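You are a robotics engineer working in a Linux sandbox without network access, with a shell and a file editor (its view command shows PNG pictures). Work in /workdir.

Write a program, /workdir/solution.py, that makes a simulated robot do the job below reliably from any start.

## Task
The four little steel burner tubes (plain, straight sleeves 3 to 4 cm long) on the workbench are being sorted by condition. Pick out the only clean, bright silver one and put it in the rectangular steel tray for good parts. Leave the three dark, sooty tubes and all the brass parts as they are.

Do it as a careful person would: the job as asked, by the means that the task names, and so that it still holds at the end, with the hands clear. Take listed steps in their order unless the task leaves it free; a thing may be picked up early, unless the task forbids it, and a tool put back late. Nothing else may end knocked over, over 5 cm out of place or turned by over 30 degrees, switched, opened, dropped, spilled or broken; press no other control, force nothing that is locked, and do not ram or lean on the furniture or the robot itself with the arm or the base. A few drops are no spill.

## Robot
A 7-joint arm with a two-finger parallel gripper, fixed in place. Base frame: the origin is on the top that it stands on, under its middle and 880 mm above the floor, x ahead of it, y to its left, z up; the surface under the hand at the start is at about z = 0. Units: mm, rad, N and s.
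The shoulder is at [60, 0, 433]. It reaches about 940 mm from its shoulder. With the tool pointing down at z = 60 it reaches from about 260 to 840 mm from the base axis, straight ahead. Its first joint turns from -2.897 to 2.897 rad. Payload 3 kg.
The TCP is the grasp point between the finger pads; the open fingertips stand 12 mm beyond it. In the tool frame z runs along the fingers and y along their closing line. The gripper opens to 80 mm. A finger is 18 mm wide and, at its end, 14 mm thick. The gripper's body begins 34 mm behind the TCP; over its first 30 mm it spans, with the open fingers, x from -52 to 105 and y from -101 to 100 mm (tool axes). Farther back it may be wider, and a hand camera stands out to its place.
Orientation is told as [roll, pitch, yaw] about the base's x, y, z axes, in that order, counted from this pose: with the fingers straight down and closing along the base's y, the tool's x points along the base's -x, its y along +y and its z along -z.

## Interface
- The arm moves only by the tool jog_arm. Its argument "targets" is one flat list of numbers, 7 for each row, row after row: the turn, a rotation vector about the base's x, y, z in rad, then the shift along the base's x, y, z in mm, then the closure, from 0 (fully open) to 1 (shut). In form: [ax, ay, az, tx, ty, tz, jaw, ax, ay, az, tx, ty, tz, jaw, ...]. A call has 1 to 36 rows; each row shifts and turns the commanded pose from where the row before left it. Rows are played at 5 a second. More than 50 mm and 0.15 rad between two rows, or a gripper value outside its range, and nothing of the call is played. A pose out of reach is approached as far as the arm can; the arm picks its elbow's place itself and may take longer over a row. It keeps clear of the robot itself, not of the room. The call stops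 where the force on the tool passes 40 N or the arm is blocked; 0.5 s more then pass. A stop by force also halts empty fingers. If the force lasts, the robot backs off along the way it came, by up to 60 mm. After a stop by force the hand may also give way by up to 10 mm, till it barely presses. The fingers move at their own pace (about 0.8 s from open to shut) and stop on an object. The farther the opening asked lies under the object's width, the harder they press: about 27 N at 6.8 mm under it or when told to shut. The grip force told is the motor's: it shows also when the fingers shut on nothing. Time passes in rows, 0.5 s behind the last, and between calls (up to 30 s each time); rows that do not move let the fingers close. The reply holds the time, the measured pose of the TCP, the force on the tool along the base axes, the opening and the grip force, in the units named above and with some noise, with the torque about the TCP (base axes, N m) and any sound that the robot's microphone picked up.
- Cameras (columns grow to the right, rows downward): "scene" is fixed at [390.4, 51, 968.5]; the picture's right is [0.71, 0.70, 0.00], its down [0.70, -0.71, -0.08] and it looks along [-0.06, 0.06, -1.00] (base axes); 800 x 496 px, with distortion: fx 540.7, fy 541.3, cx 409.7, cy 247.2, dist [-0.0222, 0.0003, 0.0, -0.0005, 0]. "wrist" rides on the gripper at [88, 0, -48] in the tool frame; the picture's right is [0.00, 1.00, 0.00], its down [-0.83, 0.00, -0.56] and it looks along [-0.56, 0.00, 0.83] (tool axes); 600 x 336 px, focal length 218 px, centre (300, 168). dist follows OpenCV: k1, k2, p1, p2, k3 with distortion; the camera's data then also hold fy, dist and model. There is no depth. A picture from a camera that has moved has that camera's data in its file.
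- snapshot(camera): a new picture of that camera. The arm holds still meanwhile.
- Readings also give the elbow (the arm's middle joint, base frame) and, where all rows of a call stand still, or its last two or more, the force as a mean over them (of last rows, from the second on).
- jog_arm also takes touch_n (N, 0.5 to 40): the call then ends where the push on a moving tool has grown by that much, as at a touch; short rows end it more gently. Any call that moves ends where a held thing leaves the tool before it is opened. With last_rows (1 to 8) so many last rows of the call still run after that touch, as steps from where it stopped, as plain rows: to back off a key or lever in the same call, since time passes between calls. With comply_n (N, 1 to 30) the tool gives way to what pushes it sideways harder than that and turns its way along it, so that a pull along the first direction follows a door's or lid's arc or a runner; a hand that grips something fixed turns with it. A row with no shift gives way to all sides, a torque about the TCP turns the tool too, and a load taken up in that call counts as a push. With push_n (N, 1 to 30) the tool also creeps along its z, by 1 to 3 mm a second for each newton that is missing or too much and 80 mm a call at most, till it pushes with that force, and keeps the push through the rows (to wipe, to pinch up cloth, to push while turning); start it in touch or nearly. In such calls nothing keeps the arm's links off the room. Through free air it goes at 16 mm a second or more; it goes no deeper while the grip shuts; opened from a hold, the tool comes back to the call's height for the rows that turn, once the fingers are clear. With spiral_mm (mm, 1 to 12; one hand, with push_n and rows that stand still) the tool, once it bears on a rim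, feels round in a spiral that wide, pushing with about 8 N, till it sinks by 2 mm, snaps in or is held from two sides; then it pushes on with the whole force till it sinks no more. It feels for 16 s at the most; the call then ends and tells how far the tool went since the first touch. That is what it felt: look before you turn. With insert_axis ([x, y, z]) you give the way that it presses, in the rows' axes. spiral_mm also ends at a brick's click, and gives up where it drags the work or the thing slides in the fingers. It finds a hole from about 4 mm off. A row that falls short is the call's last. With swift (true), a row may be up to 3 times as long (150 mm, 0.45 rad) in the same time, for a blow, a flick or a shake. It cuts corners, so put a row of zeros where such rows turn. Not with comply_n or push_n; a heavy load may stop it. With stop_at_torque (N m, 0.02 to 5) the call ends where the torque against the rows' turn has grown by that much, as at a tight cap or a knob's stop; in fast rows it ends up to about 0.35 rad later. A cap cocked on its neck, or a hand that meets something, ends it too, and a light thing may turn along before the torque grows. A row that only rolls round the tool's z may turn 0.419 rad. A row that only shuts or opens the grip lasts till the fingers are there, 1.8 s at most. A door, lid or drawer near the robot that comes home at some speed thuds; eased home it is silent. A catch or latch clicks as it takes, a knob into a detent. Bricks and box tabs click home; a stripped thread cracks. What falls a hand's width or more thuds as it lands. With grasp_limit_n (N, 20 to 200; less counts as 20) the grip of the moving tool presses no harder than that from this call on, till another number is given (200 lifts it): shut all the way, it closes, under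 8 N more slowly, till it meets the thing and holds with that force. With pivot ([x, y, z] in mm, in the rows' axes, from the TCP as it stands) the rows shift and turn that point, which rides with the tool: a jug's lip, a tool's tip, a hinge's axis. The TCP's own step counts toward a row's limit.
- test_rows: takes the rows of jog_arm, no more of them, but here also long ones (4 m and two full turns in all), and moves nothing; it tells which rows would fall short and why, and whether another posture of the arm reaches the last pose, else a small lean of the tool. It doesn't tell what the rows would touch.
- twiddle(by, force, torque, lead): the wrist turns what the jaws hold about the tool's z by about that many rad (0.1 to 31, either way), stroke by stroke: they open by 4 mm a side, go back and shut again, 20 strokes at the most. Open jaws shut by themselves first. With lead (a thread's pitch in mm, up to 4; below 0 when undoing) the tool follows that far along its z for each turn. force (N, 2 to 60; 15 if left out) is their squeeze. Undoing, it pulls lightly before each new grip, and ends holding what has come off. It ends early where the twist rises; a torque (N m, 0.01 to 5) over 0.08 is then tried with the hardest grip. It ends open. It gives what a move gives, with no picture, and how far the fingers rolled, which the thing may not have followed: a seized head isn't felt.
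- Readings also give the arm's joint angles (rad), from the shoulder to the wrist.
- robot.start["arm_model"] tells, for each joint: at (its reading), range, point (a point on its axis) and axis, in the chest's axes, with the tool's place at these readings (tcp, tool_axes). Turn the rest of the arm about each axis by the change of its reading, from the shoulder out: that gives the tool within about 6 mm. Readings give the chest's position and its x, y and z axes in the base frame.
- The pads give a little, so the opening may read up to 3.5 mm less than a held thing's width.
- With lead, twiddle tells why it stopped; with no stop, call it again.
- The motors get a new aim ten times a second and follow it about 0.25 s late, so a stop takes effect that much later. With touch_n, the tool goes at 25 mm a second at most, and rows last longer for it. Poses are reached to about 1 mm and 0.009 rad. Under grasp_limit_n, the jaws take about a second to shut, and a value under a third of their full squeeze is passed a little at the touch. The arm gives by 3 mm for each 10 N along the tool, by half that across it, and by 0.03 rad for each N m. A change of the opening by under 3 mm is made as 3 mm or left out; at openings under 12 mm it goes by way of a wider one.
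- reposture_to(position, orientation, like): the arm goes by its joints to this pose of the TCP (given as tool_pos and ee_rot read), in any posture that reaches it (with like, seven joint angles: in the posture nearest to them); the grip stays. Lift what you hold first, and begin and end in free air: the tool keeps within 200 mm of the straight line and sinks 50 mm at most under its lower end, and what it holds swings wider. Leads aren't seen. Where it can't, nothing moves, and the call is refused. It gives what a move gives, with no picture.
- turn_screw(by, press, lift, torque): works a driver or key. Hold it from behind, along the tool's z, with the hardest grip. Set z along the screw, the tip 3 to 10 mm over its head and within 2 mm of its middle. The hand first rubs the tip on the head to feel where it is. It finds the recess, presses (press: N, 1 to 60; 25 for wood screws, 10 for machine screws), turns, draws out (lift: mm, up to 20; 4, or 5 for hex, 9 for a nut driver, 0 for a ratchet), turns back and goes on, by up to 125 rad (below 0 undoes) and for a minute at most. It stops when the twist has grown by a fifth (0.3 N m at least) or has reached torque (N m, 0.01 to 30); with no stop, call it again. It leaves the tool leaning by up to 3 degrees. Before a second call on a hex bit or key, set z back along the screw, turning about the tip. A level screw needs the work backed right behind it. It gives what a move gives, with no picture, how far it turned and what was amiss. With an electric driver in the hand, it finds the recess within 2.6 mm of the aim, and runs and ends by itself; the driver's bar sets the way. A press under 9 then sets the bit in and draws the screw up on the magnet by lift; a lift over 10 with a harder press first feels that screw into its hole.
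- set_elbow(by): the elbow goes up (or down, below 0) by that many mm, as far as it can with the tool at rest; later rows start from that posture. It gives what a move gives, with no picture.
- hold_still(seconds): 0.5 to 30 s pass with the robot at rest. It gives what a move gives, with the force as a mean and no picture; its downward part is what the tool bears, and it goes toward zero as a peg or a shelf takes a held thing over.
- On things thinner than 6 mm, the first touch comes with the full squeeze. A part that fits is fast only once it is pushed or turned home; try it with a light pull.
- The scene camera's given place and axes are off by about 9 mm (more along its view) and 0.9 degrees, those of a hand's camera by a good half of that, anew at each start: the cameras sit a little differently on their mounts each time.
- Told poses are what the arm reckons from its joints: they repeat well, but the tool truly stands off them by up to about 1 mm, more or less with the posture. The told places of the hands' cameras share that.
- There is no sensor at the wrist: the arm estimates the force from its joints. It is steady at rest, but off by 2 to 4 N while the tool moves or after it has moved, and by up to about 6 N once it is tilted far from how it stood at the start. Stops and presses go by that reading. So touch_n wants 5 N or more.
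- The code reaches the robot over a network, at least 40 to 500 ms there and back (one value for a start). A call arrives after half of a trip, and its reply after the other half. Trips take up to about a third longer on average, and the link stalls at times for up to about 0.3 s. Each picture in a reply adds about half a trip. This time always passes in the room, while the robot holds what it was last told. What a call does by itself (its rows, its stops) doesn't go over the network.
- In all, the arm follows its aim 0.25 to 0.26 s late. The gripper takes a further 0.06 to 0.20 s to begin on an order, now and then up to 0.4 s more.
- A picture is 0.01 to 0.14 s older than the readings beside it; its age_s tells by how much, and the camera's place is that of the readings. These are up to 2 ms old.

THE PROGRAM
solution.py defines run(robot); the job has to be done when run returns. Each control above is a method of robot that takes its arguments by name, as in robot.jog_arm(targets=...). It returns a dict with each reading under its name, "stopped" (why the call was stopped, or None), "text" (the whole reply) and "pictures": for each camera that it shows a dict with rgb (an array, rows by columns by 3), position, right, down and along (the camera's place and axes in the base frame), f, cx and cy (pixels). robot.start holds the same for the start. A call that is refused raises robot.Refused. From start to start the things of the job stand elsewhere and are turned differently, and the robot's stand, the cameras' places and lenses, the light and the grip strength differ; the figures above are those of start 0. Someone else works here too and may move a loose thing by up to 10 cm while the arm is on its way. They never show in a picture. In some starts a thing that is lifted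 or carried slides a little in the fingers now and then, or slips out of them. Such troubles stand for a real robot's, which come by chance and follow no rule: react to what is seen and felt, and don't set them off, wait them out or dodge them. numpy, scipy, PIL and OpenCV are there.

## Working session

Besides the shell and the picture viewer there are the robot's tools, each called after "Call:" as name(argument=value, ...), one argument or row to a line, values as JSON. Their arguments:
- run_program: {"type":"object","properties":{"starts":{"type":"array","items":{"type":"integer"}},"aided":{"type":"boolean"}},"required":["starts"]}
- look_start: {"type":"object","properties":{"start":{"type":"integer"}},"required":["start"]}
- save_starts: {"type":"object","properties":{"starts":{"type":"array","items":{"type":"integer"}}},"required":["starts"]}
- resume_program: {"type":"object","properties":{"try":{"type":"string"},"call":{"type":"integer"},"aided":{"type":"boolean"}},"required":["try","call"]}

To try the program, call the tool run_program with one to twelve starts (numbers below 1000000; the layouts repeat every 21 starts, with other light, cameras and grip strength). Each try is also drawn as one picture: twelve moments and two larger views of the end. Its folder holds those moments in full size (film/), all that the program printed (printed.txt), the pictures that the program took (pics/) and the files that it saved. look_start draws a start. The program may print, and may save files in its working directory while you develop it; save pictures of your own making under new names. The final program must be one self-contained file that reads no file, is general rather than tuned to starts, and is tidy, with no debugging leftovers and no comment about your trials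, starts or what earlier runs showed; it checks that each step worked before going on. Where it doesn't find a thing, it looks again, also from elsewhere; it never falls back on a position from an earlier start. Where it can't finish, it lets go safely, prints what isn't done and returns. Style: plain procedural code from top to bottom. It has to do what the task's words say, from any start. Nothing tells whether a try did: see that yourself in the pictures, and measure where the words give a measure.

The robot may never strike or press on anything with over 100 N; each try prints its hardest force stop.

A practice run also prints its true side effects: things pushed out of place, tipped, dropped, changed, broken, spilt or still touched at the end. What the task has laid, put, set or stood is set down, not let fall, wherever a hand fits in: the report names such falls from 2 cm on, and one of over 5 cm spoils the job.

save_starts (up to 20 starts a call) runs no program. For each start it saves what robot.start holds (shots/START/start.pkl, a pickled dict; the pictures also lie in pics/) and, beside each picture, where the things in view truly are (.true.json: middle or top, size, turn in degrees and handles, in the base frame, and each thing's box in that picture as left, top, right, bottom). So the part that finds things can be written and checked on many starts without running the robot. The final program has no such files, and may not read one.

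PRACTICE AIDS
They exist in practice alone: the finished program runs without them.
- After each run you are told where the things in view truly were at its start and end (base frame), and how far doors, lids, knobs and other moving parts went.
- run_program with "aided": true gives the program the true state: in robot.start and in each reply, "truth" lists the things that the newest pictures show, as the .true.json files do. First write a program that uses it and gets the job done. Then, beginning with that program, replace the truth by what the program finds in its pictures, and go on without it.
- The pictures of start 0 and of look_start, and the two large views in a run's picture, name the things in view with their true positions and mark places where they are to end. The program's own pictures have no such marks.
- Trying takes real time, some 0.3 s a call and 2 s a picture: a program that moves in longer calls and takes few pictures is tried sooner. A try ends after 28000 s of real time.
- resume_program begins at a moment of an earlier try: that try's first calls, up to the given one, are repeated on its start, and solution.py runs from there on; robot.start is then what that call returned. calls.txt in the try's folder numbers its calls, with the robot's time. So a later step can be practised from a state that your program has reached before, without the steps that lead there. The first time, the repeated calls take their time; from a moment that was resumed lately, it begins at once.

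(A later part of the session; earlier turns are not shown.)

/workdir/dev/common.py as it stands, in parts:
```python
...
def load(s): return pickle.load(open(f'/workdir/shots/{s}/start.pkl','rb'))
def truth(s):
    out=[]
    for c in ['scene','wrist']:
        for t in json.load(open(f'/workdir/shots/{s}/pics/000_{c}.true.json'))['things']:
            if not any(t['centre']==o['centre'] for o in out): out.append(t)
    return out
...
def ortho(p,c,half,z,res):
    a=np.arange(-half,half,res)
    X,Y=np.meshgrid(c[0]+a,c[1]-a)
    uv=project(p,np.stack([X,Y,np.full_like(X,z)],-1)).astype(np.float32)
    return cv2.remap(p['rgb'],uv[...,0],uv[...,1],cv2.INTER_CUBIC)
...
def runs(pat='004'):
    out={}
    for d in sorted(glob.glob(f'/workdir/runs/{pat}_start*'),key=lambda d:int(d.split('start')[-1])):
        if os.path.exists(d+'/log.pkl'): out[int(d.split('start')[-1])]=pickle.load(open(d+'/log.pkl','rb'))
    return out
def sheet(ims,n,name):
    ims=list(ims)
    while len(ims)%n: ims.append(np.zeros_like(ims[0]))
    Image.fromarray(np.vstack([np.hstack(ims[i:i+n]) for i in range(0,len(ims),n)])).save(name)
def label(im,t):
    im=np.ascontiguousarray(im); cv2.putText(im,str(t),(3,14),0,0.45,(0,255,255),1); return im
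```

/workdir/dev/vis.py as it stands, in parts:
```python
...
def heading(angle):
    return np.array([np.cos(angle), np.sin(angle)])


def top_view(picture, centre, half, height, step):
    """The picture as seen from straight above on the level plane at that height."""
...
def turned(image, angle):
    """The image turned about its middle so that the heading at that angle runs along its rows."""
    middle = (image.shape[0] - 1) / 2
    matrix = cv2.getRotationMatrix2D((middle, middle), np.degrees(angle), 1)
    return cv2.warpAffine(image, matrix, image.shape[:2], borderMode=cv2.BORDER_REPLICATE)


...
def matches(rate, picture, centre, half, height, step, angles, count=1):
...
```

```bash
cd /workdir/dev; python3 -c "
from common import *
R=runs('005')
for s,d in R.items():
    M=[l for l in d['log'] if l['tag']=='move']
    print(s,[(l['tool_pos'][2],l['gripper_width'],l['contact_force'][2],bool(l['stopped'])) for l in M[8:13]])
    print('   ',[(l['K']['tube']['centre'],l['K']['tube']['yaw'],l['K']['tray']['centre'][:2]) for l in d['log'] if l['tag']=='t70'])
M=[l for l in R[2]['log'] if l['tag']=='move']
for l in M[9:12]: print(l['text'],'\n')
"
```

```text
2 [(311.5, 36.3, 0.7, False), (305.2, 36.3, 0.0, False), (306.2, 36.3, -1.3, False), (306.2, 0.0, -1.3, False), (350.0, 0.0, -2.5, False)]
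    [([276.0, 206.0, 6.0], 164.0, [524.0, -46.0]), ([276.0, 206.0, 6.0], 164.0, [524.0, -46.0]), ([276.0, 206.0, 6.0], 164.0, [524.0, -46.0]), ([276.0, 206.0, 6.0], 164.0, [524.0, -46.0]), ([276.0, 206.0, 6.0], 164.0, [524.0, -46.0]), ([276.0, 206.0, 6.0], 164.0, [524.0, -46.0])]
13 [(311.4, 35.5, 0.9, False), (306.0, 35.5, 0.8, False), (306.9, 35.5, 0.8, False), (306.8, 0.0, 0.8, False), (350.1, 0.0, 0.2, False)]
    [([276.0, 206.0, 6.0], 164.0, [491.0, -48.0]), ([276.0, 206.0, 6.0], 164.0, [491.0, -48.0]), ([276.0, 206.0, 6.0], 164.0, [491.0, -48.0]), ([276.0, 206.0, 6.0], 164.0, [491.0, -48.0]), ([276.0, 206.0, 6.0], 164.0, [491.0, -48.0]), ([276.0, 206.0, 6.0], 164.0, [491.0, -48.0])]
14 [(14.9, 35.7, -0.9, False), (12.5, 35.7, -1.2, True), (13.5, 35.7, -0.8, False), (13.5, 11.6, -0.7, False), (54.9, 11.6, -2.1, False)]
    [([326.0, 206.0, 6.0], 164.0, [513.0, -39.0]), ([468.0, 256.0, 6.0], 139.0, [513.0, -39.0]), ([378.0, 58.0, 6.0], -123.0, [477.0, 8.0]), ([372.0, 10.0, 6.0], -149.0, [477.0, 8.0]), ([441.0, 30.0, 10.0], 168.0, [477.0, 8.0]), ([315.0, 43.0, 10.0], 131.0, [334.0, 4.0])]
16 [(291.5, 36.0, -1.4, False), (285.4, 36.0, 0.2, False), (286.4, 36.0, -0.9, False), (286.4, 0.0, -1.0, False), (330.6, 0.0, -0.9, False)]
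    [([326.0, 206.0, 6.0], 164.0, [443.0, -42.0]), ([326.0, 206.0, 6.0], 164.0, [443.0, -42.0]), ([326.0, 206.0, 6.0], 164.0, [443.0, -42.0]), ([326.0, 206.0, 6.0], 164.0, [443.0, -42.0]), ([326.0, 206.0, 6.0], 164.0, [443.0, -42.0]), ([326.0, 206.0, 6.0], 164.0, [443.0, -42.0])]
18 [(330.2, 36.3, -0.5, False), (330.2, 36.3, -0.4, False), (330.4, 36.3, -0.7, False), (330.3, 0.0, -0.7, False), (374.7, 0.0, -0.1, False)]
    [([276.0, 256.0, 6.0], 164.0, [396.0, 4.0]), ([276.0, 256.0, 6.0], 164.0, [396.0, 4.0]), ([276.0, 256.0, 6.0], 164.0, [396.0, 4.0]), ([276.0, 256.0, 6.0], 164.0, [396.0, 4.0]), ([276.0, 256.0, 6.0], 164.0, [396.0, 4.0]), ([276.0, 256.0, 6.0], 164.0, [396.0, 4.0])]
29 [(14.8, 36.3, 1.1, False), (12.4, 36.3, 2.3, True), (13.5, 36.3, 0.9, False), (13.5, 11.2, 0.7, False), (55.4, 11.2, 0.1, False)]
    [([326.0, 206.0, 6.0], 164.0, [667.0, -101.0]), ([403.0, 106.0, 6.0], -158.0, [667.0, -101.0]), ([399.0, 6.0, 6.0], 151.0, [667.0, -101.0]), ([562.0, 33.0, 6.0], 111.0, [667.0, -101.0]), ([432.0, 13.0, 6.0], 125.0, [667.0, -101.0]), ([346.0, 194.0, 6.0], 146.0, [667.0, -101.0])]
time_s: 18.9
tool_pos: [297.1, 12.8, 305.2]
ee_rot: [0.0, 0.019, -0.688]
contact_force: [-1.5, 1.1, 0.0]
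torque: [-0.13, -0.05, -0.13]
gripper_width: 36.3
grasp_force: 0.0
joint angles: [-0.941, -1.723, 1.206, 3.037, 1.22, 1.778, -0.155]
elbow: [-63.8, 300.9, 413.9]
joints allow a turn about the tool's z of: [0.0, 0.0]
chest position: [-0.1, 0.1, 433.0]
chest axes: [[1.0, 0.0, 0.0], [0.0, 1.0, 0.0], [0.0, 0.0, 1.0]] 

time_s: 20.0
tool_pos: [297.0, 12.8, 306.2]
ee_rot: [0.0, 0.019, -0.688]
contact_force: [-2.1, 0.9, -1.3]
torque: [-0.09, -0.15, -0.17]
gripper_width: 36.3
grasp_force: 0.0
joint angles: [-0.942, -1.723, 1.203, 3.035, 1.216, 1.78, -0.155]
elbow: [-64.1, 302.0, 415.1]
joints allow a turn about the tool's z of: [2.094, -3.316]
chest position: [-0.1, 0.1, 433.0]
chest axes: [[1.0, 0.0, 0.0], [0.0, 1.0, 0.0], [0.0, 0.0, 1.0]] 

time_s: 21.6
tool_pos: [297.0, 12.8, 306.2]
ee_rot: [0.0, 0.019, -0.688]
contact_force: [-2.1, 0.9, -1.3]
mean force: [-2.14, 0.89, -1.26]
torque: [-0.09, -0.14, -0.16]
gripper_width: 0.0
grasp_force: 29.1
joint angles: [-0.942, -1.723, 1.203, 3.035, 1.216, 1.78, -0.155]
elbow: [-64.1, 302.0, 415.1]
joints allow a turn about the tool's z of: [2.094, -3.316]
chest position: [-0.1, 0.1, 433.0]
chest axes: [[1.0, 0.0, 0.0], [0.0, 1.0, 0.0], [0.0, 0.0, 1.0]] 
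```

```bash
cd /workdir/dev; python3 -c "
from common import *
R=runs('005')
M=[l for l in R[2]['log'] if l['tag']=='move']
for l in M[:4]: print(np.round(l['goal']),l['tool_pos'],l['ee_rot'],l['joint angles'],l['stopped'],l['text'].split('\n')[-1][:400])
M=[l for l in R[14]['log'] if l['tag']=='move']
for i,l in enumerate(M[:60]):
    if np.linalg.norm(np.array(l['goal'])-l['tool_pos'])>4 or l['stopped']: print(i,np.round(l['goal']),l['tool_pos'],l['ee_rot'][2],l['gripper_width'],l['joint angles'],(l['stopped'] or '')[:110])
for s in (14,29):
  for e in R[s]['ev']: print(e[:3])
print(M[0].keys())
"
```

```text
[484. -35. 320.] [483.6, -35.4, 319.9] [0.0, 0.0, 0.0] [0.054, -0.195, -0.141, 2.608, -0.04, 0.726, -0.054] None chest axes: [[1.0, 0.0, 0.0], [0.0, 1.0, 0.0], [0.0, 0.0, 1.0]]
[ 300 -330  340] [299.5, -329.8, 339.7] [0.002, -0.002, 0.002] [-0.332, -0.351, -0.625, 2.635, -0.278, 0.813, -0.737] None chest axes: [[1.0, -0.0001, 0.0], [0.0001, 1.0, 0.0], [0.0, 0.0, 1.0]]
[280. 209. 320.] [289.2, 12.1, 328.2] [0.005, 0.004, 0.818] [-0.925, -1.724, 1.091, 3.033, 1.105, 1.777, -1.646] None chest axes: [[1.0, 0.0001, -0.0001], [-0.0001, 1.0, 0.0], [0.0001, 0.0, 1.0]]
[280. 209. 200.] [290.4, 12.7, 326.0] [0.006, 0.003, 0.817] [-0.922, -1.719, 1.101, 3.033, 1.115, 1.773, -1.642] None chest axes: [[1.0, 0.0, 0.0], [0.0, 1.0, 0.0], [0.0, 0.0, 1.0]]
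9 [326. 206.  10.] [326.6, 206.1, 12.5] 1.29 35.7 [0.511, 0.764, 0.26, 2.627, 0.672, -0.29, -1.239] stopped in row 6: the force on the tool changed by as much as was asked; the commanded pose now lies on the ro
26 [468. 256.  10.] [468.4, 256.9, 12.6] 0.854 36.5 [0.834, 0.817, -0.145, 2.218, 0.764, 0.15, -0.876] stopped in row 7: the force on the tool changed by as much as was asked; the commanded pose now lies on the ro
43 [378.  58.  10.] [379.1, 57.8, 12.4] -0.571 36.5 [0.86, 0.799, -0.349, 2.466, 1.916, 0.267, -0.745] stopped in row 7: the force on the tool changed by as much as was asked; the commanded pose now lies on the ro
(1, array([416.,  36.]), array([ 50.57601525, -32.28105763]))
(3, array([416.,  36.]), array([-58.50013537,  13.33169764]))
(1, array([416.,  36.]), array([29.57568989, 52.20420067]))
(3, array([416.,  36.]), array([-34.15614367,  49.32907712]))
dict_keys(['tag', 'goal', 'stopped', 'text', 'time_s', 'tool_pos', 'ee_rot', 'contact_force', 'torque', 'gripper_width', 'grasp_force', 'joint angles', 'elbow', "joints allow a turn about the tool's z of", 'chest position', 'chest axes', 'pictures'])
```

```bash
cd /workdir/dev; python3 -c "
from common import *
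R=runs('005')
last=None
L=R[14]['log']
for i,l in enumerate(L):
    if 'pic' in l:
        t=[(t['centre'],t['yaw']) for t in l['truth'] if 'tray' in t['name']]
        if t and t!=last or l['tag'] in('over','park'): print(i,l['tag'],l['tool'],t,l['K']['tube']['centre']); last=t or last
for i,l in enumerate(L):
    if l['tag']=='move' and (np.linalg.norm(np.array(l['goal'])-l['tool_pos'])>4 or 33<i<45): print(i,l['time_s'],np.round(l['goal']),l['tool_pos'],l['gripper_width'],l['contact_force'],(l['stopped'] or '')[:60])
print(set(k for d in R.values() for l in d['log'] if l['tag']=='move' for k in l))
print(set(x[:200] for d in R.values() for l in d['log'] if l['tag']=='move' for x in l['text'].split('\n')[-1:] if not x.startswith('chest') and not x.startswith('stopped in row')))
"
```

```text
2 park [299.0, -329.6, 339.6] [([513.0, -39.0, 11.0], 74.0)] [326.0, 206.0, 6.0]
24 park [300.9, -330.1, 340.2] [([513.0, -39.0, 11.0], 74.0)] [468.0, 256.0, 6.0]
41 over [512.8, -38.8, 54.5] [([513.0, -39.0, 11.0], 74.0)] [512.0, -39.0, 47.0]
47 park [299.9, -330.9, 339.9] [([477.0, 8.0, 11.0], 74.0)] [378.0, 58.0, 6.0]
69 park [299.4, -329.6, 339.7] [([477.0, 8.0, 11.0], 74.0)] [372.0, 10.0, 6.0]
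86 over [468.2, -10.3, 54.4] [([477.0, 8.0, 11.0], 74.0)] [467.0, -11.0, 47.0]
92 park [300.7, -330.6, 340.3] [([477.0, 8.0, 11.0], 74.0)] [441.0, 30.0, 10.0]
114 park [293.5, -332.0, 298.8] [([334.0, 4.0, 11.0], 41.0)] [315.0, 43.0, 10.0]
131 over [333.8, -26.6, 54.5] [([380.0, -32.0, 36.0], 90.0)] [335.0, -21.0, 47.0]
136 end150 [334.3, 4.1, 148.9] [([382.0, -3.0, 11.0], 90.0)] [336.0, 9.0, 10.0]
34 56.5 [468. 256.  70.] [468.4, 257.2, 69.9] 36.5 [0.4, 0.9, -1.4] 
35 59.5 [468. 256.  16.] [468.2, 256.9, 15.9] 36.5 [-0.3, 1.6, -0.7] 
36 61.8 [468. 256.  10.] [468.4, 256.9, 12.6] 36.5 [0.0, 0.7, -0.8] stopped in row 7: the force on the tool changed by as much a
37 62.8 [468. 257.  13.] [468.3, 257.1, 13.7] 36.5 [-0.5, 0.1, -2.2] 
38 64.1 [468. 257.  13.] [468.3, 257.0, 13.6] 11.6 [0.5, 0.8, -0.8] 
39 65.1 [468. 256.  55.] [468.0, 256.0, 54.7] 11.6 [0.7, -0.2, -1.9] 
40 67.7 [513. -39.  55.] [512.8, -38.8, 54.5] 11.3 [-0.7, -0.2, -0.6] 
42 72.1 [365.  68.  55.] [365.7, 68.9, 54.8] 11.3 [0.3, 0.2, -0.8] 
43 74.3 [467.   4.  55.] [467.6, 3.3, 55.1] 24.4 [0.0, 1.2, -0.7] 
44 75.3 [467.   4.  70.] [466.5, 3.6, 69.9] 24.4 [-0.8, 1.4, -1.3] 
104 176.5 [441.  30.  10.] [441.3, 29.7, 16.3] 36.5 [0.2, -0.4, -0.8] stopped in row 3: the force on the tool changed by as much a
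112 193.0 [346.  53. 320.] [340.1, 52.0, 279.4] 23.8 [-0.7, 0.8, -2.2] 
113 195.6 [ 300 -330  340] [293.5, -332.0, 298.8] 23.8 [-1.4, 2.0, -0.8] 
115 198.5 [347.  47. 320.] [339.8, 45.7, 279.6] 35.7 [0.7, 0.9, -2.0] 
116 199.9 [347.  47. 200.] [340.3, 45.5, 159.2] 35.7 [-1.3, 0.8, -0.8] 
118 203.5 [347.  47. 200.] [340.8, 45.6, 159.7] 35.7 [-0.7, 2.0, -1.1] 
120 207.0 [315.  43. 120.] [310.0, 40.5, 79.0] 35.7 [0.2, 0.9, -1.5] 
122 208.6 [315.  43.  70.] [309.9, 41.1, 28.4] 35.7 [0.1, 1.1, -1.5] 
124 209.9 [315.  43.  70.] [309.9, 41.0, 28.9] 35.7 [0.4, 1.1, -2.1] 
125 211.6 [315.  43.  16.] [309.0, 40.7, 16.3] 35.7 [0.2, 1.7, 6.7] stopped in row 1: the force on the tool changed by as much a
126 212.8 [315.  43.  10.] [310.1, 41.1, 16.4] 35.7 [0.2, 0.4, 0.4] stopped in row 3: the force on the tool changed by as much a
133 226.8 [334.   4.  13.] [333.7, 3.1, 17.6] 16.8 [-2.3, 2.5, 0.9] stopped in row 1: the force on the tool changed by as much a
{'time_s', 'pictures', 'goal', 'mean force', 'stopped in row 3', 'stopped', 'torque', 'text', 'stopped in row 7', 'contact_force', 'joint angles', 'tag', 'grasp_force', 'elbow', 'chest axes', "joints allow a turn about the tool's z of", 'ee_rot', 'gripper_width', 'stopped in row 1', 'stopped in row 6', 'stopped in row 8', 'out of reach, approached as far as the arm can', 'tool_pos', 'chest position'}
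set()
```

```bash
cd /workdir/dev; cat > ev.py <<'E'
from common import *
data={}
for pat in ['004','005','006']:
  for s,d in runs(pat).items():
    for i,l in enumerate(d['log']):
        if 'pic' not in l: continue
        if pat=='005' and (s not in(14,29) and i>3 or s==14 and i>90): continue
        data.setdefault(l['tag'],[]).append((s,l['pic'],l['K']['tube']['centre'],l['K']['tray']['centre'],l))
for s in range(40):
    T=truth(s); data.setdefault('start',[]).append((s,load(s)['pictures']['scene'],[t for t in T if t.get('yaw')==164][0]['centre'],[t for t in T if 'tray' in t['name']][0]['centre'],None))
E
cat > f.py <<'E'
from ev import *
from vis import *
from multiprocessing import Pool
cv2.setNumThreads(1)
A=np.radians(np.arange(0,180,10))
def bare_mat(view,seen,step):
    G=lambda im,s: cv2.GaussianBlur(im,(0,0),s/step)
    grey=view.mean(2)
    smooth=(seen>0)&(G((G(grey,1.5)-G(grey,4))**2,3)<0.04**2)
    red=G(view[...,0]-view[...,1],3); yellow=G(view[...,1]-view[...,2],3)
    green=yellow-2.5*red
    ref=smooth&(green>=np.percentile(green[smooth],60))
    return smooth&(abs(red-np.median(red[ref]))<0.08)&(yellow>np.median(yellow[ref])-0.14)
def job(a):
    tag,i=a; s,p,tu,tr,l=data[tag][i]
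    far=tag in('start','park','survey')
    c=np.array([400,100.]) if far else np.array(tu[:2]); half=480 if far else 160; step=1.5 if far else 1
    m=matches(rate_bright_tube,p,c,half,6,step,A,30 if far else 12)
    view,seen=top_view(p,c,half,6,step); bare=bare_mat(view,seen,step)
    n=len(view)//2; Y,X=(np.indices(bare.shape)-n)*step; out=[]
    for x in m:
        d=np.stack([X+c[0]-x['at'][0],Y+c[1]-x['at'][1]],-1); u=d@heading(x['angle']); v=d@heading(x['angle']+np.pi/2)
        ring=(abs(u)<45)&(abs(v)<36)&((abs(u)>30)|(abs(v)>15)); body=(abs(u)<14)&(abs(v)<4)
        fr=bare[ring].mean()
        if fr<0.1: continue
        mat=np.median(view[ring&bare],0); b=view[body]-mat
        out.append((tag,s,np.linalg.norm(x['at']-tu[:2])<35,x['score'],fr,np.percentile(b.mean(1),25),np.median(b[:,0]-b[:,1]),np.median(b[:,1]-b[:,2]),(x['at']-tu[:2]).round(),i))
    return out
jobs=[(t,i) for t in ['start','park','survey','t200','t200b','t130','t70'] for i in range(len(data[t]))]
with Pool(2) as P: O=sum(P.map(job,jobs),[])
pickle.dump(O,open('O.pkl','wb'))
np.set_printoptions(precision=2,suppress=True)
for t in ['start','park','survey','t200','t200b','t130','t70']:
    g=np.array([o[3:8] for o in O if o[0]==t and o[2]]); print(t,len(g),len(data[t]),'min',g.min(0),'max',g.max(0))
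    b=sorted([o for o in O if o[0]==t and not o[2] and o[4]>0.25],key=lambda o:-min(o[3],o[5]))[:5]
    for o in b: print('     ',o[1],np.array(o[3:8]),o[8])
E
python3 f.py
```

```text
start 42 40 min [ 0.22  0.18  0.33 -0.04 -0.24] max [ 0.98  0.92  0.98  0.06 -0.01]
      22 [ 0.7   0.25  1.05 -0.05  0.01] [-231. -193.]
      22 [ 0.57  0.63  0.65 -0.02 -0.08] [ 43. -55.]
      24 [ 0.54  0.56  1.16 -0.05 -0.09] [ 472. -257.]
      24 [ 0.52  0.47  0.75 -0.   -0.07] [ 432. -222.]
      14 [ 0.47  0.51  0.48  0.07 -0.02] [-343.  129.]
park 26 26 min [ 0.28  0.82  0.34 -0.   -0.12] max [ 0.6   1.    0.58  0.06 -0.04]
      14 [ 0.74  0.36  0.74 -0.01 -0.14] [-148.  -14.]
      14 [ 0.69  0.37  0.8  -0.02 -0.16] [-164.   25.]
      16 [ 0.43  0.29  0.53 -0.08 -0.1 ] [-190.   45.]
      14 [ 0.4   0.52  0.42  0.07 -0.05] [-485.   79.]
      14 [ 0.38  0.51  0.45  0.07 -0.04] [-395.  277.]
survey 14 12 min [ 0.08  0.74  0.03 -0.01 -0.1 ] max [ 0.57  0.9   0.54  0.03 -0.  ]
      11 [ 0.4   0.38  0.63 -0.01 -0.17] [276.  84.]
      3 [ 0.38  0.48  0.45  0.31 -0.1 ] [413. 184.]
      11 [ 0.37  0.42  0.47 -0.05 -0.14] [274. -38.]
      6 [ 0.32  0.4   0.32 -0.05 -0.13] [270. -43.]
      0 [ 0.37  0.44  0.31 -0.04 -0.13] [265. -32.]
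t200 26 22 min [ 0.03  0.58  0.03 -0.   -0.16] max [ 0.6   1.    0.53  0.04 -0.  ]
      0 [0.22 0.26 0.41 0.14 0.05] [-101.  115.]
      14 [ 0.4   0.36  0.21  0.03 -0.14] [156.  12.]
      0 [0.18 0.54 0.33 0.07 0.05] [-1. 60.]
      9 [0.18 0.49 0.31 0.06 0.04] [16. 69.]
      5 [0.18 0.55 0.3  0.07 0.08] [ 4. 63.]
t200b 13 10 min [ 0.01  0.24 -0.02 -0.   -0.15] max [0.51 0.98 0.65 0.05 0.  ]
      29 [ 0.23  0.63  0.31 -0.04 -0.07] [19. 52.]
      29 [ 0.2   0.27  0.26 -0.03 -0.04] [-5. 61.]
      29 [ 0.18  0.28  0.27  0.03 -0.02] [-35. 106.]
      29 [0.12 0.42 0.23 0.04 0.05] [10. 86.]
      29 [ 0.11  0.28  0.45  0.04 -0.19] [ 34. 143.]
t130 28 22 min [ 0.04  0.32 -0.19  0.   -0.24] max [0.69 0.93 0.67 0.06 0.06]
      14 [ 0.38  0.45  1.25 -0.01 -0.11] [-130.   92.]
      0 [ 0.37  0.45  0.44 -0.03 -0.26] [107. 107.]
      29 [ 0.2   0.48  0.41 -0.03 -0.21] [137.  82.]
      29 [ 0.19  0.46  0.26  0.04 -0.07] [-132.   90.]
      29 [ 0.18  0.45  0.23  0.05 -0.1 ] [ 25. 154.]
t70 23 22 min [ 0.05  0.13 -0.36  0.   -0.28] max [1.23 0.68 0.85 0.09 0.12]
      29 [ 0.45  0.29  0.51  0.03 -0.13] [-126.   80.]
      7 [ 0.44  0.3   0.48 -0.04 -0.3 ] [136.  83.]
      12 [ 0.43  0.29  0.48  0.   -0.23] [128.  88.]
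      1 [ 0.42  0.32  0.45  0.04 -0.21] [131.  92.]
      14 [ 0.5   0.34  0.42 -0.13 -0.47] [  29. -116.]
```

```bash
cd /workdir/dev; python3 - <<'E'
s=open('f.py').read()
s=s.replace("np.median(b[:,0]-b[:,1]),np.median(b[:,1]-b[:,2])","max((view[...,0]-view[...,2])[(abs(u-e)<2.1)&(abs(v)<3.5)].mean() for e in (-22,-19,-16,16,19,22))-(mat[0]-mat[2]),np.median(b[:,0]-b[:,2])")
s=s.replace("<35,x","<(35 if far else 22),x")
s=s[:s.index("for t in ['start','park','survey','t200','t200b','t130','t70']:\n    g=")]
s+='''
def isdark(o):
    s,p,tu,tr,l=data[o[0]][o[-1]]; home=np.array([t for t in truth(s) if t.get('yaw')==164][0]['centre'][:2])
    return np.linalg.norm(home+np.array([[94,-45],[104,12],[-13,-76]])-(o[8]+tu[:2]),axis=1).min()<25
for t in ['start','park','survey','t200','t200b','t130','t70']:
    G={}
    for o in O:
        if o[0]==t and o[2] and (o[-1] not in G or o[3]*o[4]>G[o[-1]][3]*G[o[-1]][4]): G[o[-1]]=o
    g=np.array([o[3:8] for o in G.values()]); print(t,len(g),len(data[t]),'min',g.min(0),'p10',np.percentile(g,10,axis=0),'max',g.max(0))
    d=np.array([o[3:8] for o in O if o[0]==t and not o[2] and isdark(o) and o[4]>0.6]); 
    if len(d): print('    dark',len(d),d.max(0))
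    b=sorted([o for o in O if o[0]==t and not o[2] and o[4]>0.3 and o[6]>0.1],key=lambda o:-min(o[3],o[5])*o[4])[:3]
    for o in b: print('     ',o[1],np.array(o[3:8]),o[8])
'''
open('f2.py','w').write(s)
E
python3 f2.py
```

```text
start 40 40 min [ 0.27  0.34  0.34  0.18 -0.26] p10 [ 0.33  0.79  0.38  0.29 -0.18] max [ 0.98  0.92  0.98  0.64 -0.01]
    dark 10 [ 0.34  0.99  0.39  0.1  -0.12]
      14 [0.47 0.51 0.48 0.35 0.04] [-343.  129.]
      29 [0.37 0.7  0.32 0.34 0.03] [-10.  34.]
      21 [0.31 0.64 0.4  0.29 0.04] [-23.  52.]
park 26 26 min [ 0.28  0.82  0.34  0.17 -0.1 ] p10 [ 0.35  0.84  0.4   0.27 -0.08] max [0.6  1.   0.58 0.47 0.  ]
      29 [0.35 0.76 0.3  0.32 0.04] [-246.  207.]
      29 [0.35 0.75 0.3  0.31 0.04] [-116.  227.]
      29 [0.36 0.7  0.32 0.32 0.03] [-10.  34.]
survey 12 12 min [ 0.39  0.86  0.38  0.1  -0.11] p10 [ 0.41  0.86  0.38  0.13 -0.1 ] max [ 0.57  0.9   0.54  0.37 -0.04]
    dark 4 [ 0.14  0.99  0.09  0.02 -0.07]
      3 [0.38 0.48 0.45 0.47 0.21] [413. 184.]
      11 [ 0.37  0.42  0.47  0.48 -0.19] [274. -38.]
      8 [0.25 0.59 0.26 0.13 0.03] [ 8. 59.]
t200 22 22 min [ 0.18  0.69  0.28  0.05 -0.14] p10 [ 0.31  0.86  0.34  0.2  -0.1 ] max [ 0.6   1.    0.53  0.69 -0.02]
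    dark 7 [0.1  0.92 0.09 0.1  0.  ]
      29 [0.17 0.6  0.34 0.23 0.13] [-13.  79.]
      0 [0.18 0.54 0.33 0.15 0.11] [-1. 60.]
      11 [0.16 0.58 0.38 0.33 0.1 ] [ 6. 65.]
t200b 10 10 min [ 0.17  0.24  0.22  0.19 -0.13] p10 [ 0.17  0.33  0.23  0.28 -0.1 ] max [ 0.51  0.98  0.65  0.55 -0.03]
    dark 7 [0.21 0.95 0.1  0.25 0.02]
      29 [0.12 0.42 0.23 0.13 0.09] [10. 86.]
      29 [ 0.07  0.38  0.17  0.16 -0.12] [-106.   -9.]
      14 [ 0.02  0.45  0.05  0.36 -0.02] [  82. -135.]
t130 22 22 min [ 0.14  0.48  0.23  0.24 -0.24] p10 [ 0.29  0.59  0.36  0.37 -0.08] max [0.69 0.93 0.67 0.76 0.02]
    dark 16 [0.1  0.88 0.09 0.06 0.03]
      14 [ 0.38  0.45  1.25  0.19 -0.12] [-130.   92.]
      3 [0.17 0.52 0.37 0.33 0.18] [ 9. 72.]
      29 [ 0.19  0.46  0.26  0.1  -0.03] [-132.   90.]
t70 18 22 min [ 0.12  0.18 -0.08  0.   -0.21] p10 [ 0.13  0.28 -0.04  0.01 -0.11] max [1.23 0.68 0.69 0.74 0.02]
    dark 5 [ 0.21  0.77  0.22  0.05 -0.01]
      9 [0.25 0.36 0.37 0.35 0.22] [ 11. 147.]
      14 [0.19 0.44 0.85 0.18 0.2 ] [-20. -19.]
      3 [0.19 0.33 0.33 0.34 0.22] [  3. 143.]/workdir/dev/f2.py:27: RuntimeWarning: Mean of empty slice.
  out.append((tag,s,np.linalg.norm(x['at']-tu[:2])<(35 if far else 22),x['score'],fr,np.percentile(b.mean(1),25),max((view[...,0]-view[...,2])[(abs(u-e)<2.1)&(abs(v)<3.5)].mean() for e in (-22,-19,-16,16,19,22))-(mat[0]-mat[2]),np.median(b[:,0]-b[:,2]),(x['at']-tu[:2]).round(),i))
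numpy/_core/_methods.py:144: RuntimeWarning: invalid value encountered in divide
  ret = ret.dtype.type(ret / rcount)
/workdir/dev/f2.py:27: RuntimeWarning: Mean of empty slice.
  out.append((tag,s,np.linalg.norm(x['at']-tu[:2])<(35 if far else 22),x['score'],fr,np.percentile(b.mean(1),25),max((view[...,0]-view[...,2])[(abs(u-e)<2.1)&(abs(v)<3.5)].mean() for e in (-22,-19,-16,16,19,22))-(mat[0]-mat[2]),np.median(b[:,0]-b[:,2]),(x['at']-tu[:2]).round(),i))
numpy/_core/_methods.py:144: RuntimeWarning: invalid value encountered in divide
  ret = ret.dtype.type(ret / rcount)
```

```bash
cd /workdir/dev; python3 -c "
from ev import *
O=pickle.load(open('O.pkl','rb'))
ims=[]
for t in ['park','t200','t200b','t130','t70']:
    G={}
    for o in O:
        if o[0]==t and o[2]: G[o[-1]]=max(G.get(o[-1],0),min(o[3],o[5])*o[4])
    for i in sorted(range(len(data[t])),key=lambda i:G.get(i,-1))[:6]:
        s,p,tu,tr,l=data[t][i]
        ims.append(label(ortho(p,tu,70,6,0.6),f'{s} {t} {G.get(i,-1):.2f} {l[\"rot\"][2]:.1f}'))
sheet(ims,6,'o.png')
"
```

```text
(no output)
```

View /workdir/dev/o.png

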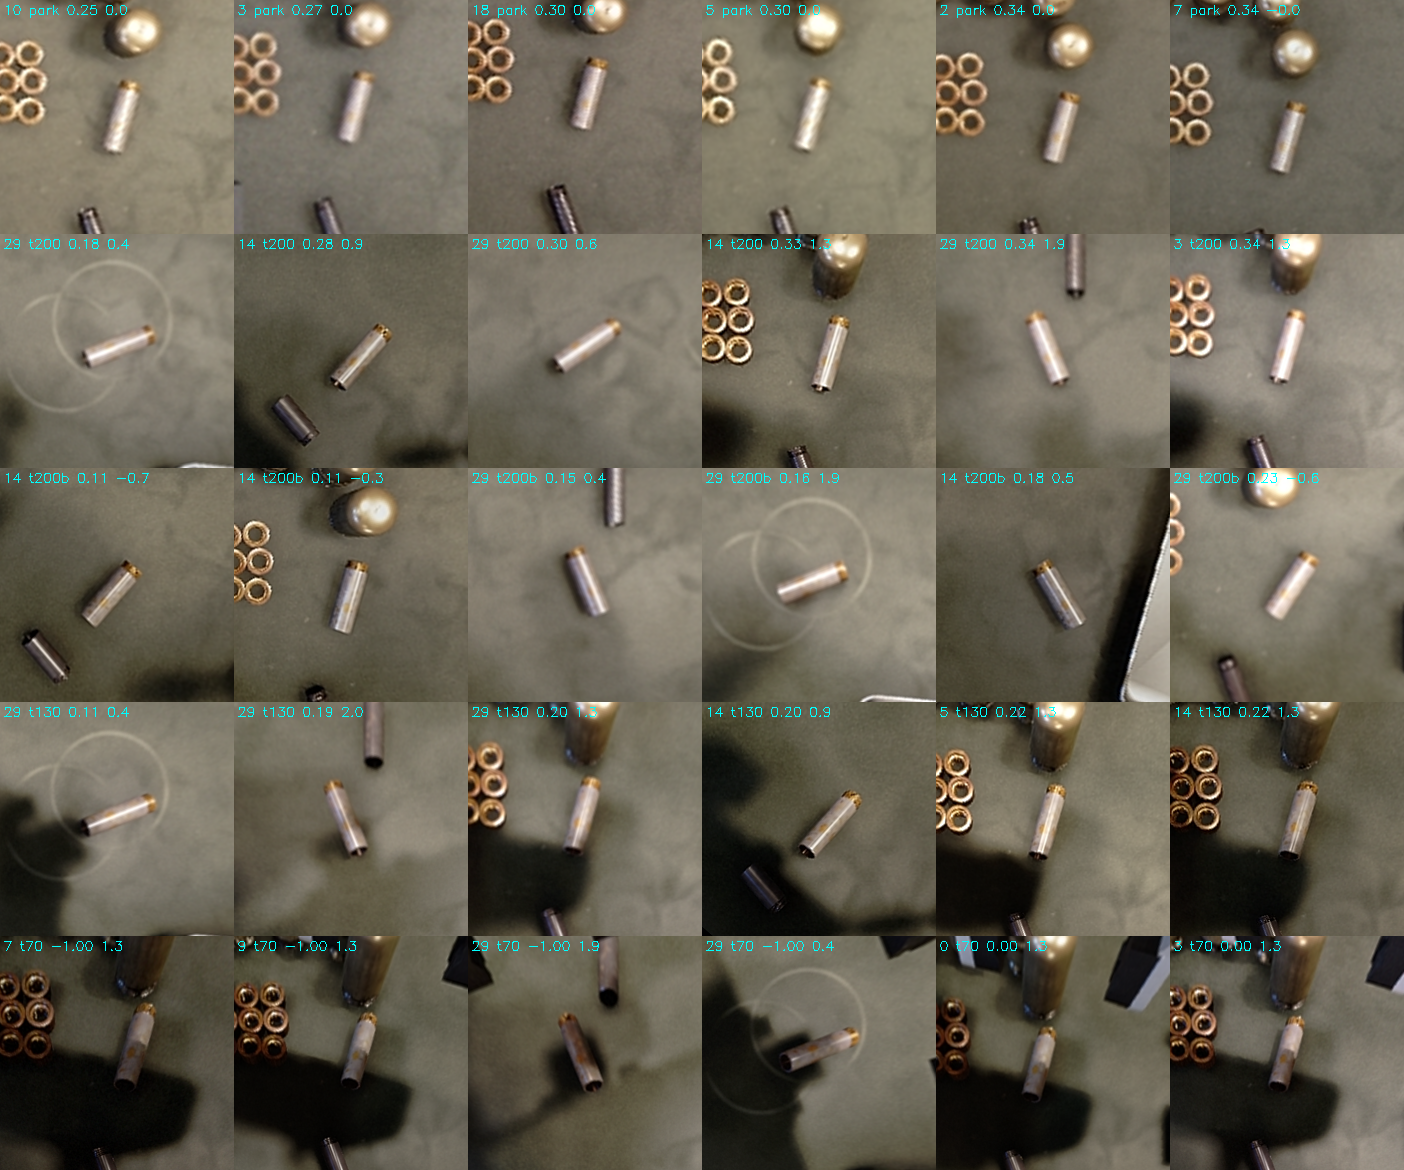

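```bash
cd /workdir/dev; cat > g.py <<'E'
from ev import *
from vis import top_view,turned,heading
from multiprocessing import Pool
import sys
cv2.setNumThreads(1)
def tones(view,step):
    r,g,b=np.moveaxis(view,2,0)
    t=np.dstack([(r+g+b)/3,WY*(r-b),WP*((r+b)/2-g)])
    t=cv2.GaussianBlur(t,(0,0),1.0/step)
    return t-cv2.GaussianBlur(t,(0,0),HP/step)
WY,WP,HP=[float(x) for x in sys.argv[1:4]]
def pattern(step):
    n=int(60/step); k=4
    v,u=(np.indices((k*(2*n+1),)*2)-(k*(2*n+1)-1)/2)*step/k
    im=np.zeros(u.shape+(3,),np.float32)
    im[(abs(u)<22)&(abs(v)<7)]=(-0.2,-0.24,-0.24)
    im[(u>-20)&(u<15)&(abs(v)<4.5)]=(0.5,0.47,0.55)
    im[(u>15)&(u<21)&(abs(v)<4.5)]=(0.4,0.25,-0.1)
    im=cv2.GaussianBlur(cv2.resize(im,None,fx=1/k,fy=1/k,interpolation=cv2.INTER_AREA),(0,0),1/step)
    a,b=int(28/step),int(19/step)
    return tones(im,step)[n-b:n+b+1,n-a:n+a+1]
def job(a):
    tag,i=a; s,p,tu,tr,l=data[tag][i]
    far=tag in('start','park','survey')
    c=np.array([400,100.]) if far else np.array(tu[:2]); half=480 if far else 160; step=2 if far else 1.25
    view,seen=top_view(p,c,half,6,step); T=tones(view,step); P=pattern(step)
    n=len(view)//2; good=(-1,); bad=(-1,); dark=(-1,)
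    home=np.array([t for t in truth(s) if t.get('yaw')==164][0]['centre'][:2]); D=home+np.array([[94,-45],[104,12],[-13,-76]])
    for ang in np.radians(np.arange(0,360,10)):
        Tt=turned(T,ang)
        num=cv2.matchTemplate(Tt,P,cv2.TM_CCORR); en=cv2.boxFilter((Tt**2).sum(2),-1,P.shape[1::-1],normalize=False,anchor=(0,0))[:num.shape[0],:num.shape[1]]
        pp=(P**2).sum()
        sc=num/np.sqrt(pp*(en+0.1*pp)); amp=num/pp
        Y,X=np.indices(sc.shape); u=(X+P.shape[1]//2-n)*step; v=(Y+P.shape[0]//2-n)*step
        sc[np.hypot(u,v)>half]=-1
        for k in range(6):
            _,b,_,(x,y)=cv2.minMaxLoc(sc); at=c+u[y,x]*heading(ang)+v[y,x]*heading(ang+np.pi/2)
            it=(round(b,2),round(float(amp[y,x]),2),s,tuple((at-tu[:2]).round().astype(int).tolist()))
            if np.linalg.norm(at-tu[:2])<(35 if far else 25): good=max(good,it)
            elif np.linalg.norm(D-at,axis=1).min()<28: dark=max(dark,it)
            else: bad=max(bad,it)
            cv2.circle(sc,(x,y),int(30/step),-1,-1)
    return tag,good,bad,dark
tags=['start','park','survey','t200','t200b','t130','t70']
jobs=[(t,i) for t in tags for i in range(len(data[t]))]
with Pool(2) as P: O=P.map(job,jobs)
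for t in tags:
    o=[x for x in O if x[0]==t]
    print(t,'med',np.median([x[1][0] for x in o]),'minamp',min(x[1][1] for x in o),'\n  good',sorted(x[1] for x in o)[:3],'\n  bad',sorted(x[2] for x in o)[-3:],'\n  dark',sorted(x[3] for x in o)[-2:])
E
time python3 g.py 2 4 8
```

```text
start med 0.735 minamp 0.77 
  good [(0.59, 0.94, 17, (-12, -15)), (0.61, 1.04, 15, (-1, -18)), (0.65, 0.93, 8, (16, 4))] 
  bad [(0.5, 0.6, 26, (124, -44)), (0.54, 0.47, 12, (66, -56)), (0.56, 0.79, 29, (-84, -110))] 
  dark [(0.56, 0.98, 30, (86, -26)), (0.57, 1.01, 33, (98, -54))]
park med 0.73 minamp 0.78 
  good [(0.69, 0.94, 14, (-23, -3)), (0.69, 0.96, 9, (10, 8)), (0.69, 0.99, 14, (-21, -5))] 
  bad [(0.47, 0.37, 18, (18, 157)), (0.51, 0.94, 6, (-198, -200)), (0.52, 0.58, 12, (-31, -18))] 
  dark [(0.52, 0.56, 29, (-93, 102)), (0.54, 0.68, 6, (106, -46))]
survey med 0.66 minamp 0.68 
  good [(0.62, 0.73, 11, (-1, 4)), (0.63, 0.69, 0, (-6, 6)), (0.63, 0.76, 12, (-7, 14))] 
  bad [(0.43, 1.41, 3, (-102, -356)), (0.46, 1.32, 7, (476, 16)), (0.55, 0.97, 12, (-126, -256))] 
  dark [(0.49, 0.52, 0, (88, -44)), (0.5, 0.45, 12, (-22, -68))]
t200 med 0.73 minamp 0.72 
  good [(0.66, 0.8, 29, (3, 5)), (0.69, 0.97, 7, (14, 3)), (0.69, 1.03, 1, (4, 1))] 
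  bad [(0.41, 0.71, 12, (-132, -72)), (0.41, 1.61, 10, (-130, -26)), (0.49, 0.57, 14, (30, 27))] 
  dark [(0.5, 1.14, 0, (-17, -82)), (0.52, 1.08, 29, (-12, -79))]
t200b med 0.7 minamp 0.89 
  good [(0.61, 1.16, 14, (3, -5)), (0.64, 1.05, 29, (0, 3)), (0.68, 0.89, 29, (-3, 1))] 
  bad [(0.39, 0.89, 14, (81, 61)), (0.44, 0.38, 29, (91, -85)), (0.46, 0.63, 14, (18, 26))] 
  dark [(0.5, 0.66, 29, (19, 59)), (0.5, 0.91, 14, (-39, -47))]
t130 med 0.62 minamp 0.82 
  good [(0.57, 0.82, 29, (3, 4)), (0.57, 1.07, 29, (-1, 4)), (0.57, 1.18, 1, (4, 3))] 
  bad [(0.46, 0.54, 14, (29, 30)), (0.48, 0.39, 29, (38, 13)), (0.51, 0.8, 12, (-116, -79))] 
  dark [(0.51, 1.3, 29, (-33, -68)), (0.52, 1.28, 14, (-32, -43))]
t70 med 0.505 minamp 0.83 
  good [(0.44, 1.06, 29, (3, 2)), (0.45, 1.01, 12, (2, 5)), (0.45, 1.11, 4, (-5, 4))] 
  bad [(0.52, 1.93, 3, (-118, -34)), (0.54, 1.74, 14, (-85, 47)), (0.57, 1.57, 14, (24, -107))] 
  dark [(0.54, 1.25, 29, (-36, -58)), (0.62, 1.29, 14, (-31, -44))]
real	1m4.361s
user	2m4.088s
sys	0m0.397s
```

```bash
cd /workdir/dev; cat > vis.py <<'E'
import cv2
import numpy as np

TUBE_RADIUS = 6.0
TRAY_HALF = np.array([83.5, 56.0])
TRAY_RIM = 22.0


def heading(angle):
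    return np.array([np.cos(angle), np.sin(angle)])


def axes(angle):
    """Rows: the level directions along and across that heading."""
    return np.array([heading(angle), heading(angle + np.pi / 2)])


def ramp(value, low, high):
    return np.clip((value - low) / (high - low), 0, 1)


def blurred(image, sigma):
    return cv2.GaussianBlur(image, (0, 0), sigma)


def top_view(picture, centre, half, height, step, angle=0.0):
    """Log colours of a square of the level plane at that height, and where the picture covers it."""
    size = 2 * round(half / step) + 1
    ticks = (np.arange(2 * size) - size + 0.5) * step / 2
    level = centre + np.dstack(np.meshgrid(ticks, ticks)) @ axes(angle)
    rays = np.dstack([level, np.full(level.shape[:2], height)]) - picture["position"]
    depth = np.maximum(rays @ picture["along"], 1.0)
    u = np.clip(rays @ picture["right"] / depth, -1.5, 1.5)
    v = np.clip(rays @ picture["down"] / depth, -1.5, 1.5)
    k1, k2, p1, p2, k3 = picture.get("dist", np.zeros(5))
    rr = u * u + v * v
    gain = np.maximum(1 + rr * (k1 + rr * (k2 + rr * k3)), 0.7)
    u, v = (u * gain + 2 * p1 * u * v + p2 * (rr + 2 * u * u),
            v * gain + 2 * p2 * u * v + p1 * (rr + 2 * v * v))
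    column = np.float32(picture["cx"] + picture["f"] * u)
    row = np.float32(picture["cy"] + picture.get("fy", picture["f"]) * v)
    rgb = np.float32(picture["rgb"])
    view = cv2.remap(rgb, column, row, cv2.INTER_LINEAR, borderMode=cv2.BORDER_REPLICATE)
    seen = (column >= 0) & (column < rgb.shape[1]) & (row >= 0) & (row < rgb.shape[0])
    return np.log(cv2.resize(view, (size, size), interpolation=cv2.INTER_AREA) + 8), np.float32(seen[::2, ::2])


def turned(image, angle):
    """The image turned about its middle so that the heading at that angle runs to the right."""
    middle = (len(image) - 1) / 2
    matrix = cv2.getRotationMatrix2D((middle, middle), np.degrees(angle), 1)
    return cv2.warpAffine(image, matrix, image.shape[:2])


def best_fits(rate, image, centre, step, angles, count):
    """The best distinct places and headings at which rate() scores the top view."""
    middle = len(image) // 2
    outside = np.hypot(*(np.indices(image.shape[:2]) - middle)) > middle
    fits = []
    for angle in angles:
        scores = rate(turned(image, angle))
        scores[outside] = -1
        for _ in range(count):
            _, score, _, pixel = cv2.minMaxLoc(scores)
            fits.append({"score": score, "at": centre + step * (np.array(pixel) - middle) @ axes(angle), "angle": angle})
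            cv2.circle(scores, pixel, int(20 / step), -1, -1)
    kept = []
    for fit in sorted(fits, key=lambda fit: -fit["score"]):
        if len(kept) < count and all(np.linalg.norm(fit["at"] - other["at"]) > 20 for other in kept):
            kept.append(fit)
    return kept


def tones(view, step):
    """Local contrast in brightness, yellowness and pinkness."""
    red, green, blue = np.moveaxis(view, 2, 0)
    fine = blurred(np.dstack([(red + green + blue) / 3, 2 * (red - blue), 2 * (red + blue) - 4 * green]), 1 / step)
    return fine - blurred(fine, 8 / step)


def tube_pattern(step):
    """Tones of a clean tube on the mat: a bright sleeve with shaded edges and a yellow collar."""
    middle = int(60 / step)
    size = 2 * middle + 1
    across, along = (np.indices((4 * size, 4 * size)) - 2 * size + 0.5) * step / 4
    sketch = np.zeros((4 * size, 4 * size, 3), np.float32)
    sketch[(abs(along) < 22) & (abs(across) < 7)] = (-0.2, -0.24, -0.24)
    sketch[(abs(along) < 20) & (abs(across) < 4.5)] = (0.5, 0.47, 0.55)
    sketch[(abs(along - 18) < 3) & (abs(across) < 4.5)] = (0.4, 0.25, -0.1)
    sketch = blurred(cv2.resize(sketch, (size, size), interpolation=cv2.INTER_AREA), 1 / step)
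    length, width = int(28 / step), int(19 / step)
    return tones(sketch, step)[middle - width:middle + width + 1, middle - length:middle + length + 1]


def likeness(image, pattern):
    """Normalised correlation of the pattern with the image around each pixel."""
    product = sum(cv2.filter2D(image[..., i], -1, pattern[..., i]) for i in range(3))
    energy = cv2.boxFilter((image ** 2).sum(axis=2), -1, pattern.shape[1::-1], normalize=False)
    own = (pattern ** 2).sum()
    return product / np.sqrt(own * (energy + 0.1 * own))


def tube_shapes(picture, centre, half, step, angles, count):
    view, seen = top_view(picture, centre, half, TUBE_RADIUS, step)
    pattern = tube_pattern(step)
    return best_fits(lambda image: likeness(image, pattern), tones(view, step) * seen[..., None], centre, step, angles, count)


def feats(picture, fit):
    view, seen = top_view(picture, fit["at"], 24, TUBE_RADIUS, 1.0, fit["angle"])
    ticks = np.arange(-24, 25)
    view = view - np.median(view[abs(ticks) >= 12], axis=0)
    grey, yellow = view.mean(axis=2), view[..., 0] - view[..., 2]
    sleeve = np.ix_(abs(ticks) <= 3, abs(ticks + 2) <= 13)
    shine = np.percentile(grey[sleeve], 30)
    tint = np.median(yellow[sleeve])
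    collar = yellow[np.ix_(abs(ticks) <= 3, ticks >= 14)].mean(axis=0).max() - tint
    unrest = abs(grey[abs(ticks) >= 12]).mean()
    return shine, tint, collar, unrest, seen.mean()
E
cat > h.py <<'E'
from ev import *
from vis import *
from multiprocessing import Pool
cv2.setNumThreads(1)
def job(a):
    tag,i=a; s,p,tu,tr,l=data[tag][i]
    far=tag in('start','park','survey')
    c=np.array([400,100.]) if far else np.array(tu[:2]); half=480 if far else 170; step=2
    home=np.array([t for t in truth(s) if t.get('yaw')==164][0]['centre'][:2]); D=home+np.array([[94,-45],[104,12],[-13,-76]])
    out=[]; got=False
    for f in tube_shapes(p,c,half,step,np.radians(np.arange(0,360,12)),12 if far else 8):
        f=tube_shapes(p,f['at'],40,1,f['angle']+np.radians(np.arange(-9,10,3)),1)[0]
        k='good' if np.linalg.norm(f['at']-tu[:2])<(35 if far else 22) and not got else 'dark' if np.linalg.norm(D-f['at'],axis=1).min()<35 else 'bad'
        if k=='good': got=True; g=f['at']
        elif got and np.linalg.norm(g-f['at'])<5: continue
        out.append((tag,k,s,np.array([f['score'],*feats(p,f)]),(f['at']-tu[:2]).round(),i))
    if not got: print('miss',tag,s)
    return out
tags=['start','park','survey','t200','t200b','t130','t70']
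with Pool(2) as P: O=sum(P.map(job,[(t,i) for t in tags for i in range(len(data[t]))]),[])
pickle.dump(O,open('O.pkl','wb'))
E
cat > h2.py <<'E'
import pickle,numpy as np
from vis import ramp
np.set_printoptions(precision=2,suppress=True)
O=pickle.load(open('O.pkl','rb'))
def S(f): return ramp(f[0],0.25,0.75)*ramp(f[1],0.05,0.3)*ramp(f[2],0.2,0.05)*ramp(f[3],0.0,0.25)*ramp(f[4],0.4,0.05)
for t in ['start','park','survey','t200','t200b','t130','t70']:
    print(t)
    for k in ['good','dark','bad']:
        o=sorted([x for x in O if x[0]==t and x[1]==k],key=lambda x:S(x[3])*(1 if k=='good' else -1))
        print('  ',k,len(o),*[f'{S(x[3]):.2f} s{x[2]} {x[3][:5]} {x[4]};' for x in o[:2]])
    g=np.array([x[3] for x in O if x[0]==t and x[1]=='good']); print('   range',g.min(0),g.max(0))
E
time python3 h.py; python3 h2.py
```

```text
start
   good 40 0.40 s37 [ 0.77  0.86 -0.19  0.69  0.26] [ 2. -4.]; 0.57 s28 [ 0.69  1.   -0.2   0.55  0.17] [-10.  -6.];
   dark 93 0.69 s30 [ 0.6   0.47 -0.2   0.27  0.05] [ 86. -26.]; 0.66 s14 [ 0.58  0.48 -0.27  0.38  0.06] [ 71. -55.];
   bad 344 0.42 s29 [ 0.57  0.68 -0.16  0.25  0.17] [-122. -125.]; 0.39 s34 [ 0.46  0.7  -0.26  0.39  0.07] [ 331. -439.];
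   range [ 0.65  0.41 -0.3   0.37  0.03  1.  ] [ 0.85  1.1  -0.01  0.91  0.26  1.  ]
park
   good 26 0.93 s18 [ 0.76  0.48 -0.06  0.67  0.08] [ 3. 15.]; 0.93 s14 [ 0.72  0.62 -0.09  0.4   0.03] [-23.  -2.];
   dark 71 0.30 s6 [ 0.57  0.33 -0.1   0.12  0.03] [106. -46.]; 0.27 s11 [ 0.51  0.21 -0.11  0.2   0.04] [ 96. -39.];
   bad 211 0.27 s6 [ 0.46  0.5  -0.15  0.31  0.17] [439.  56.]; 0.23 s6 [ 0.53  0.61 -0.09  0.21  0.23] [-198. -204.];
   range [ 0.72  0.41 -0.13  0.35  0.02  1.  ] [ 0.84  0.73 -0.01  0.67  0.08  1.  ]
survey
   good 12 0.79 s0 [ 0.67  0.59 -0.1   0.23  0.04] [-6.  6.]; 0.84 s11 [ 0.67  0.6  -0.1   0.36  0.04] [-1.  4.];
   dark 32 0.37 s0 [ 0.56  0.29 -0.14  0.15  0.03] [ 87. -44.]; 0.25 s9 [ 0.53  0.23 -0.14  0.16  0.04] [ 96. -46.];
   bad 99 0.16 s11 [ 0.43  0.51 -0.26  0.93  0.25] [-182.    6.]; 0.12 s10 [ 0.35  0.65 -0.25  0.26  0.19] [138. 356.];
   range [ 0.67  0.48 -0.12  0.23  0.03  1.  ] [ 0.77  0.65 -0.04  0.43  0.04  1.  ]
t200
   good 22 0.72 s14 [ 0.71  0.76 -0.23  0.78  0.12] [4. 6.]; 0.89 s29 [ 0.7   0.38 -0.06  0.41  0.03] [3. 5.];
   dark 56 0.37 s29 [ 0.52  0.25 -0.29  0.31  0.09] [-12. -79.]; 0.24 s11 [ 0.49  0.21 -0.39  0.43  0.13] [-13. -83.];
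   bad 86 0.13 s0 [0.38 0.5  0.08 0.95 0.2 ] [-55. 109.]; 0.12 s11 [0.36 0.5  0.04 0.88 0.22] [-50. 117.];
   range [ 0.7   0.29 -0.23  0.4   0.03  1.  ] [ 0.79  0.76 -0.03  0.78  0.12  1.  ]
t200b
   good 10 0.58 s29 [ 0.64  0.3  -0.08  0.53  0.14] [1. 3.]; 0.68 s14 [ 0.61  0.36 -0.1   0.73  0.07] [ 3. -5.];
   dark 21 0.28 s14 [ 0.52  0.19 -0.23  0.29  0.07] [-39. -47.]; 0.14 s14 [ 0.45  0.17 -0.18  0.19  0.06] [ -52. -111.];
   bad 42 0.09 s14 [ 0.32  0.46 -0.2   0.48  0.18] [ 9. 44.]; 0.06 s29 [ 0.41  0.16 -0.02  0.45  0.24] [-73. 100.];
   range [ 0.61  0.3  -0.1   0.38  0.03  1.  ] [ 0.78  0.59 -0.03  0.82  0.14  1.  ]
t130
   good 22 0.27 s14 [ 0.69  1.13 -0.14  0.89  0.29] [2. 6.]; 0.52 s29 [0.58 0.25 0.01 0.56 0.04] [3. 3.];
   dark 44 0.15 s29 [ 0.51  0.58 -0.24  0.28  0.3 ] [-32. -67.]; 0.14 s29 [ 0.43  0.22 -0.1   0.16  0.1 ] [ 73. -28.];
   bad 101 0.13 s7 [0.42 0.38 0.05 0.27 0.27] [-96. -41.]; 0.12 s0 [ 0.37  0.19 -0.06  0.54  0.1 ] [  2. 130.];
   range [ 0.58  0.25 -0.18  0.34  0.03  1.  ] [0.69 1.13 0.01 1.18 0.29 1.  ]
t70
   good 22 0.00 s3 [0.54 0.03 0.01 0.62 0.12] [0. 1.]; 0.00 s29 [ 0.48 -0.06 -0.04  0.84  0.27] [-6.  2.];
   dark 28 0.36 s14 [ 0.63  1.09 -0.08  0.13  0.08] [-32. -44.]; 0.14 s14 [ 0.45  0.99 -0.02  0.1   0.07] [-31. -43.];
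   bad 123 0.51 s29 [ 0.5   0.54 -0.04  0.33  0.05] [-1.  3.]; 0.31 s14 [ 0.5   2.   -0.01  0.17  0.08] [-85.  47.];
   range [ 0.44 -0.12 -0.16  0.47  0.03  1.  ] [0.65 1.6  0.06 1.04 0.27 1.  ]
real	1m4.713s
user	2m6.620s
sys	0m1.240s
```

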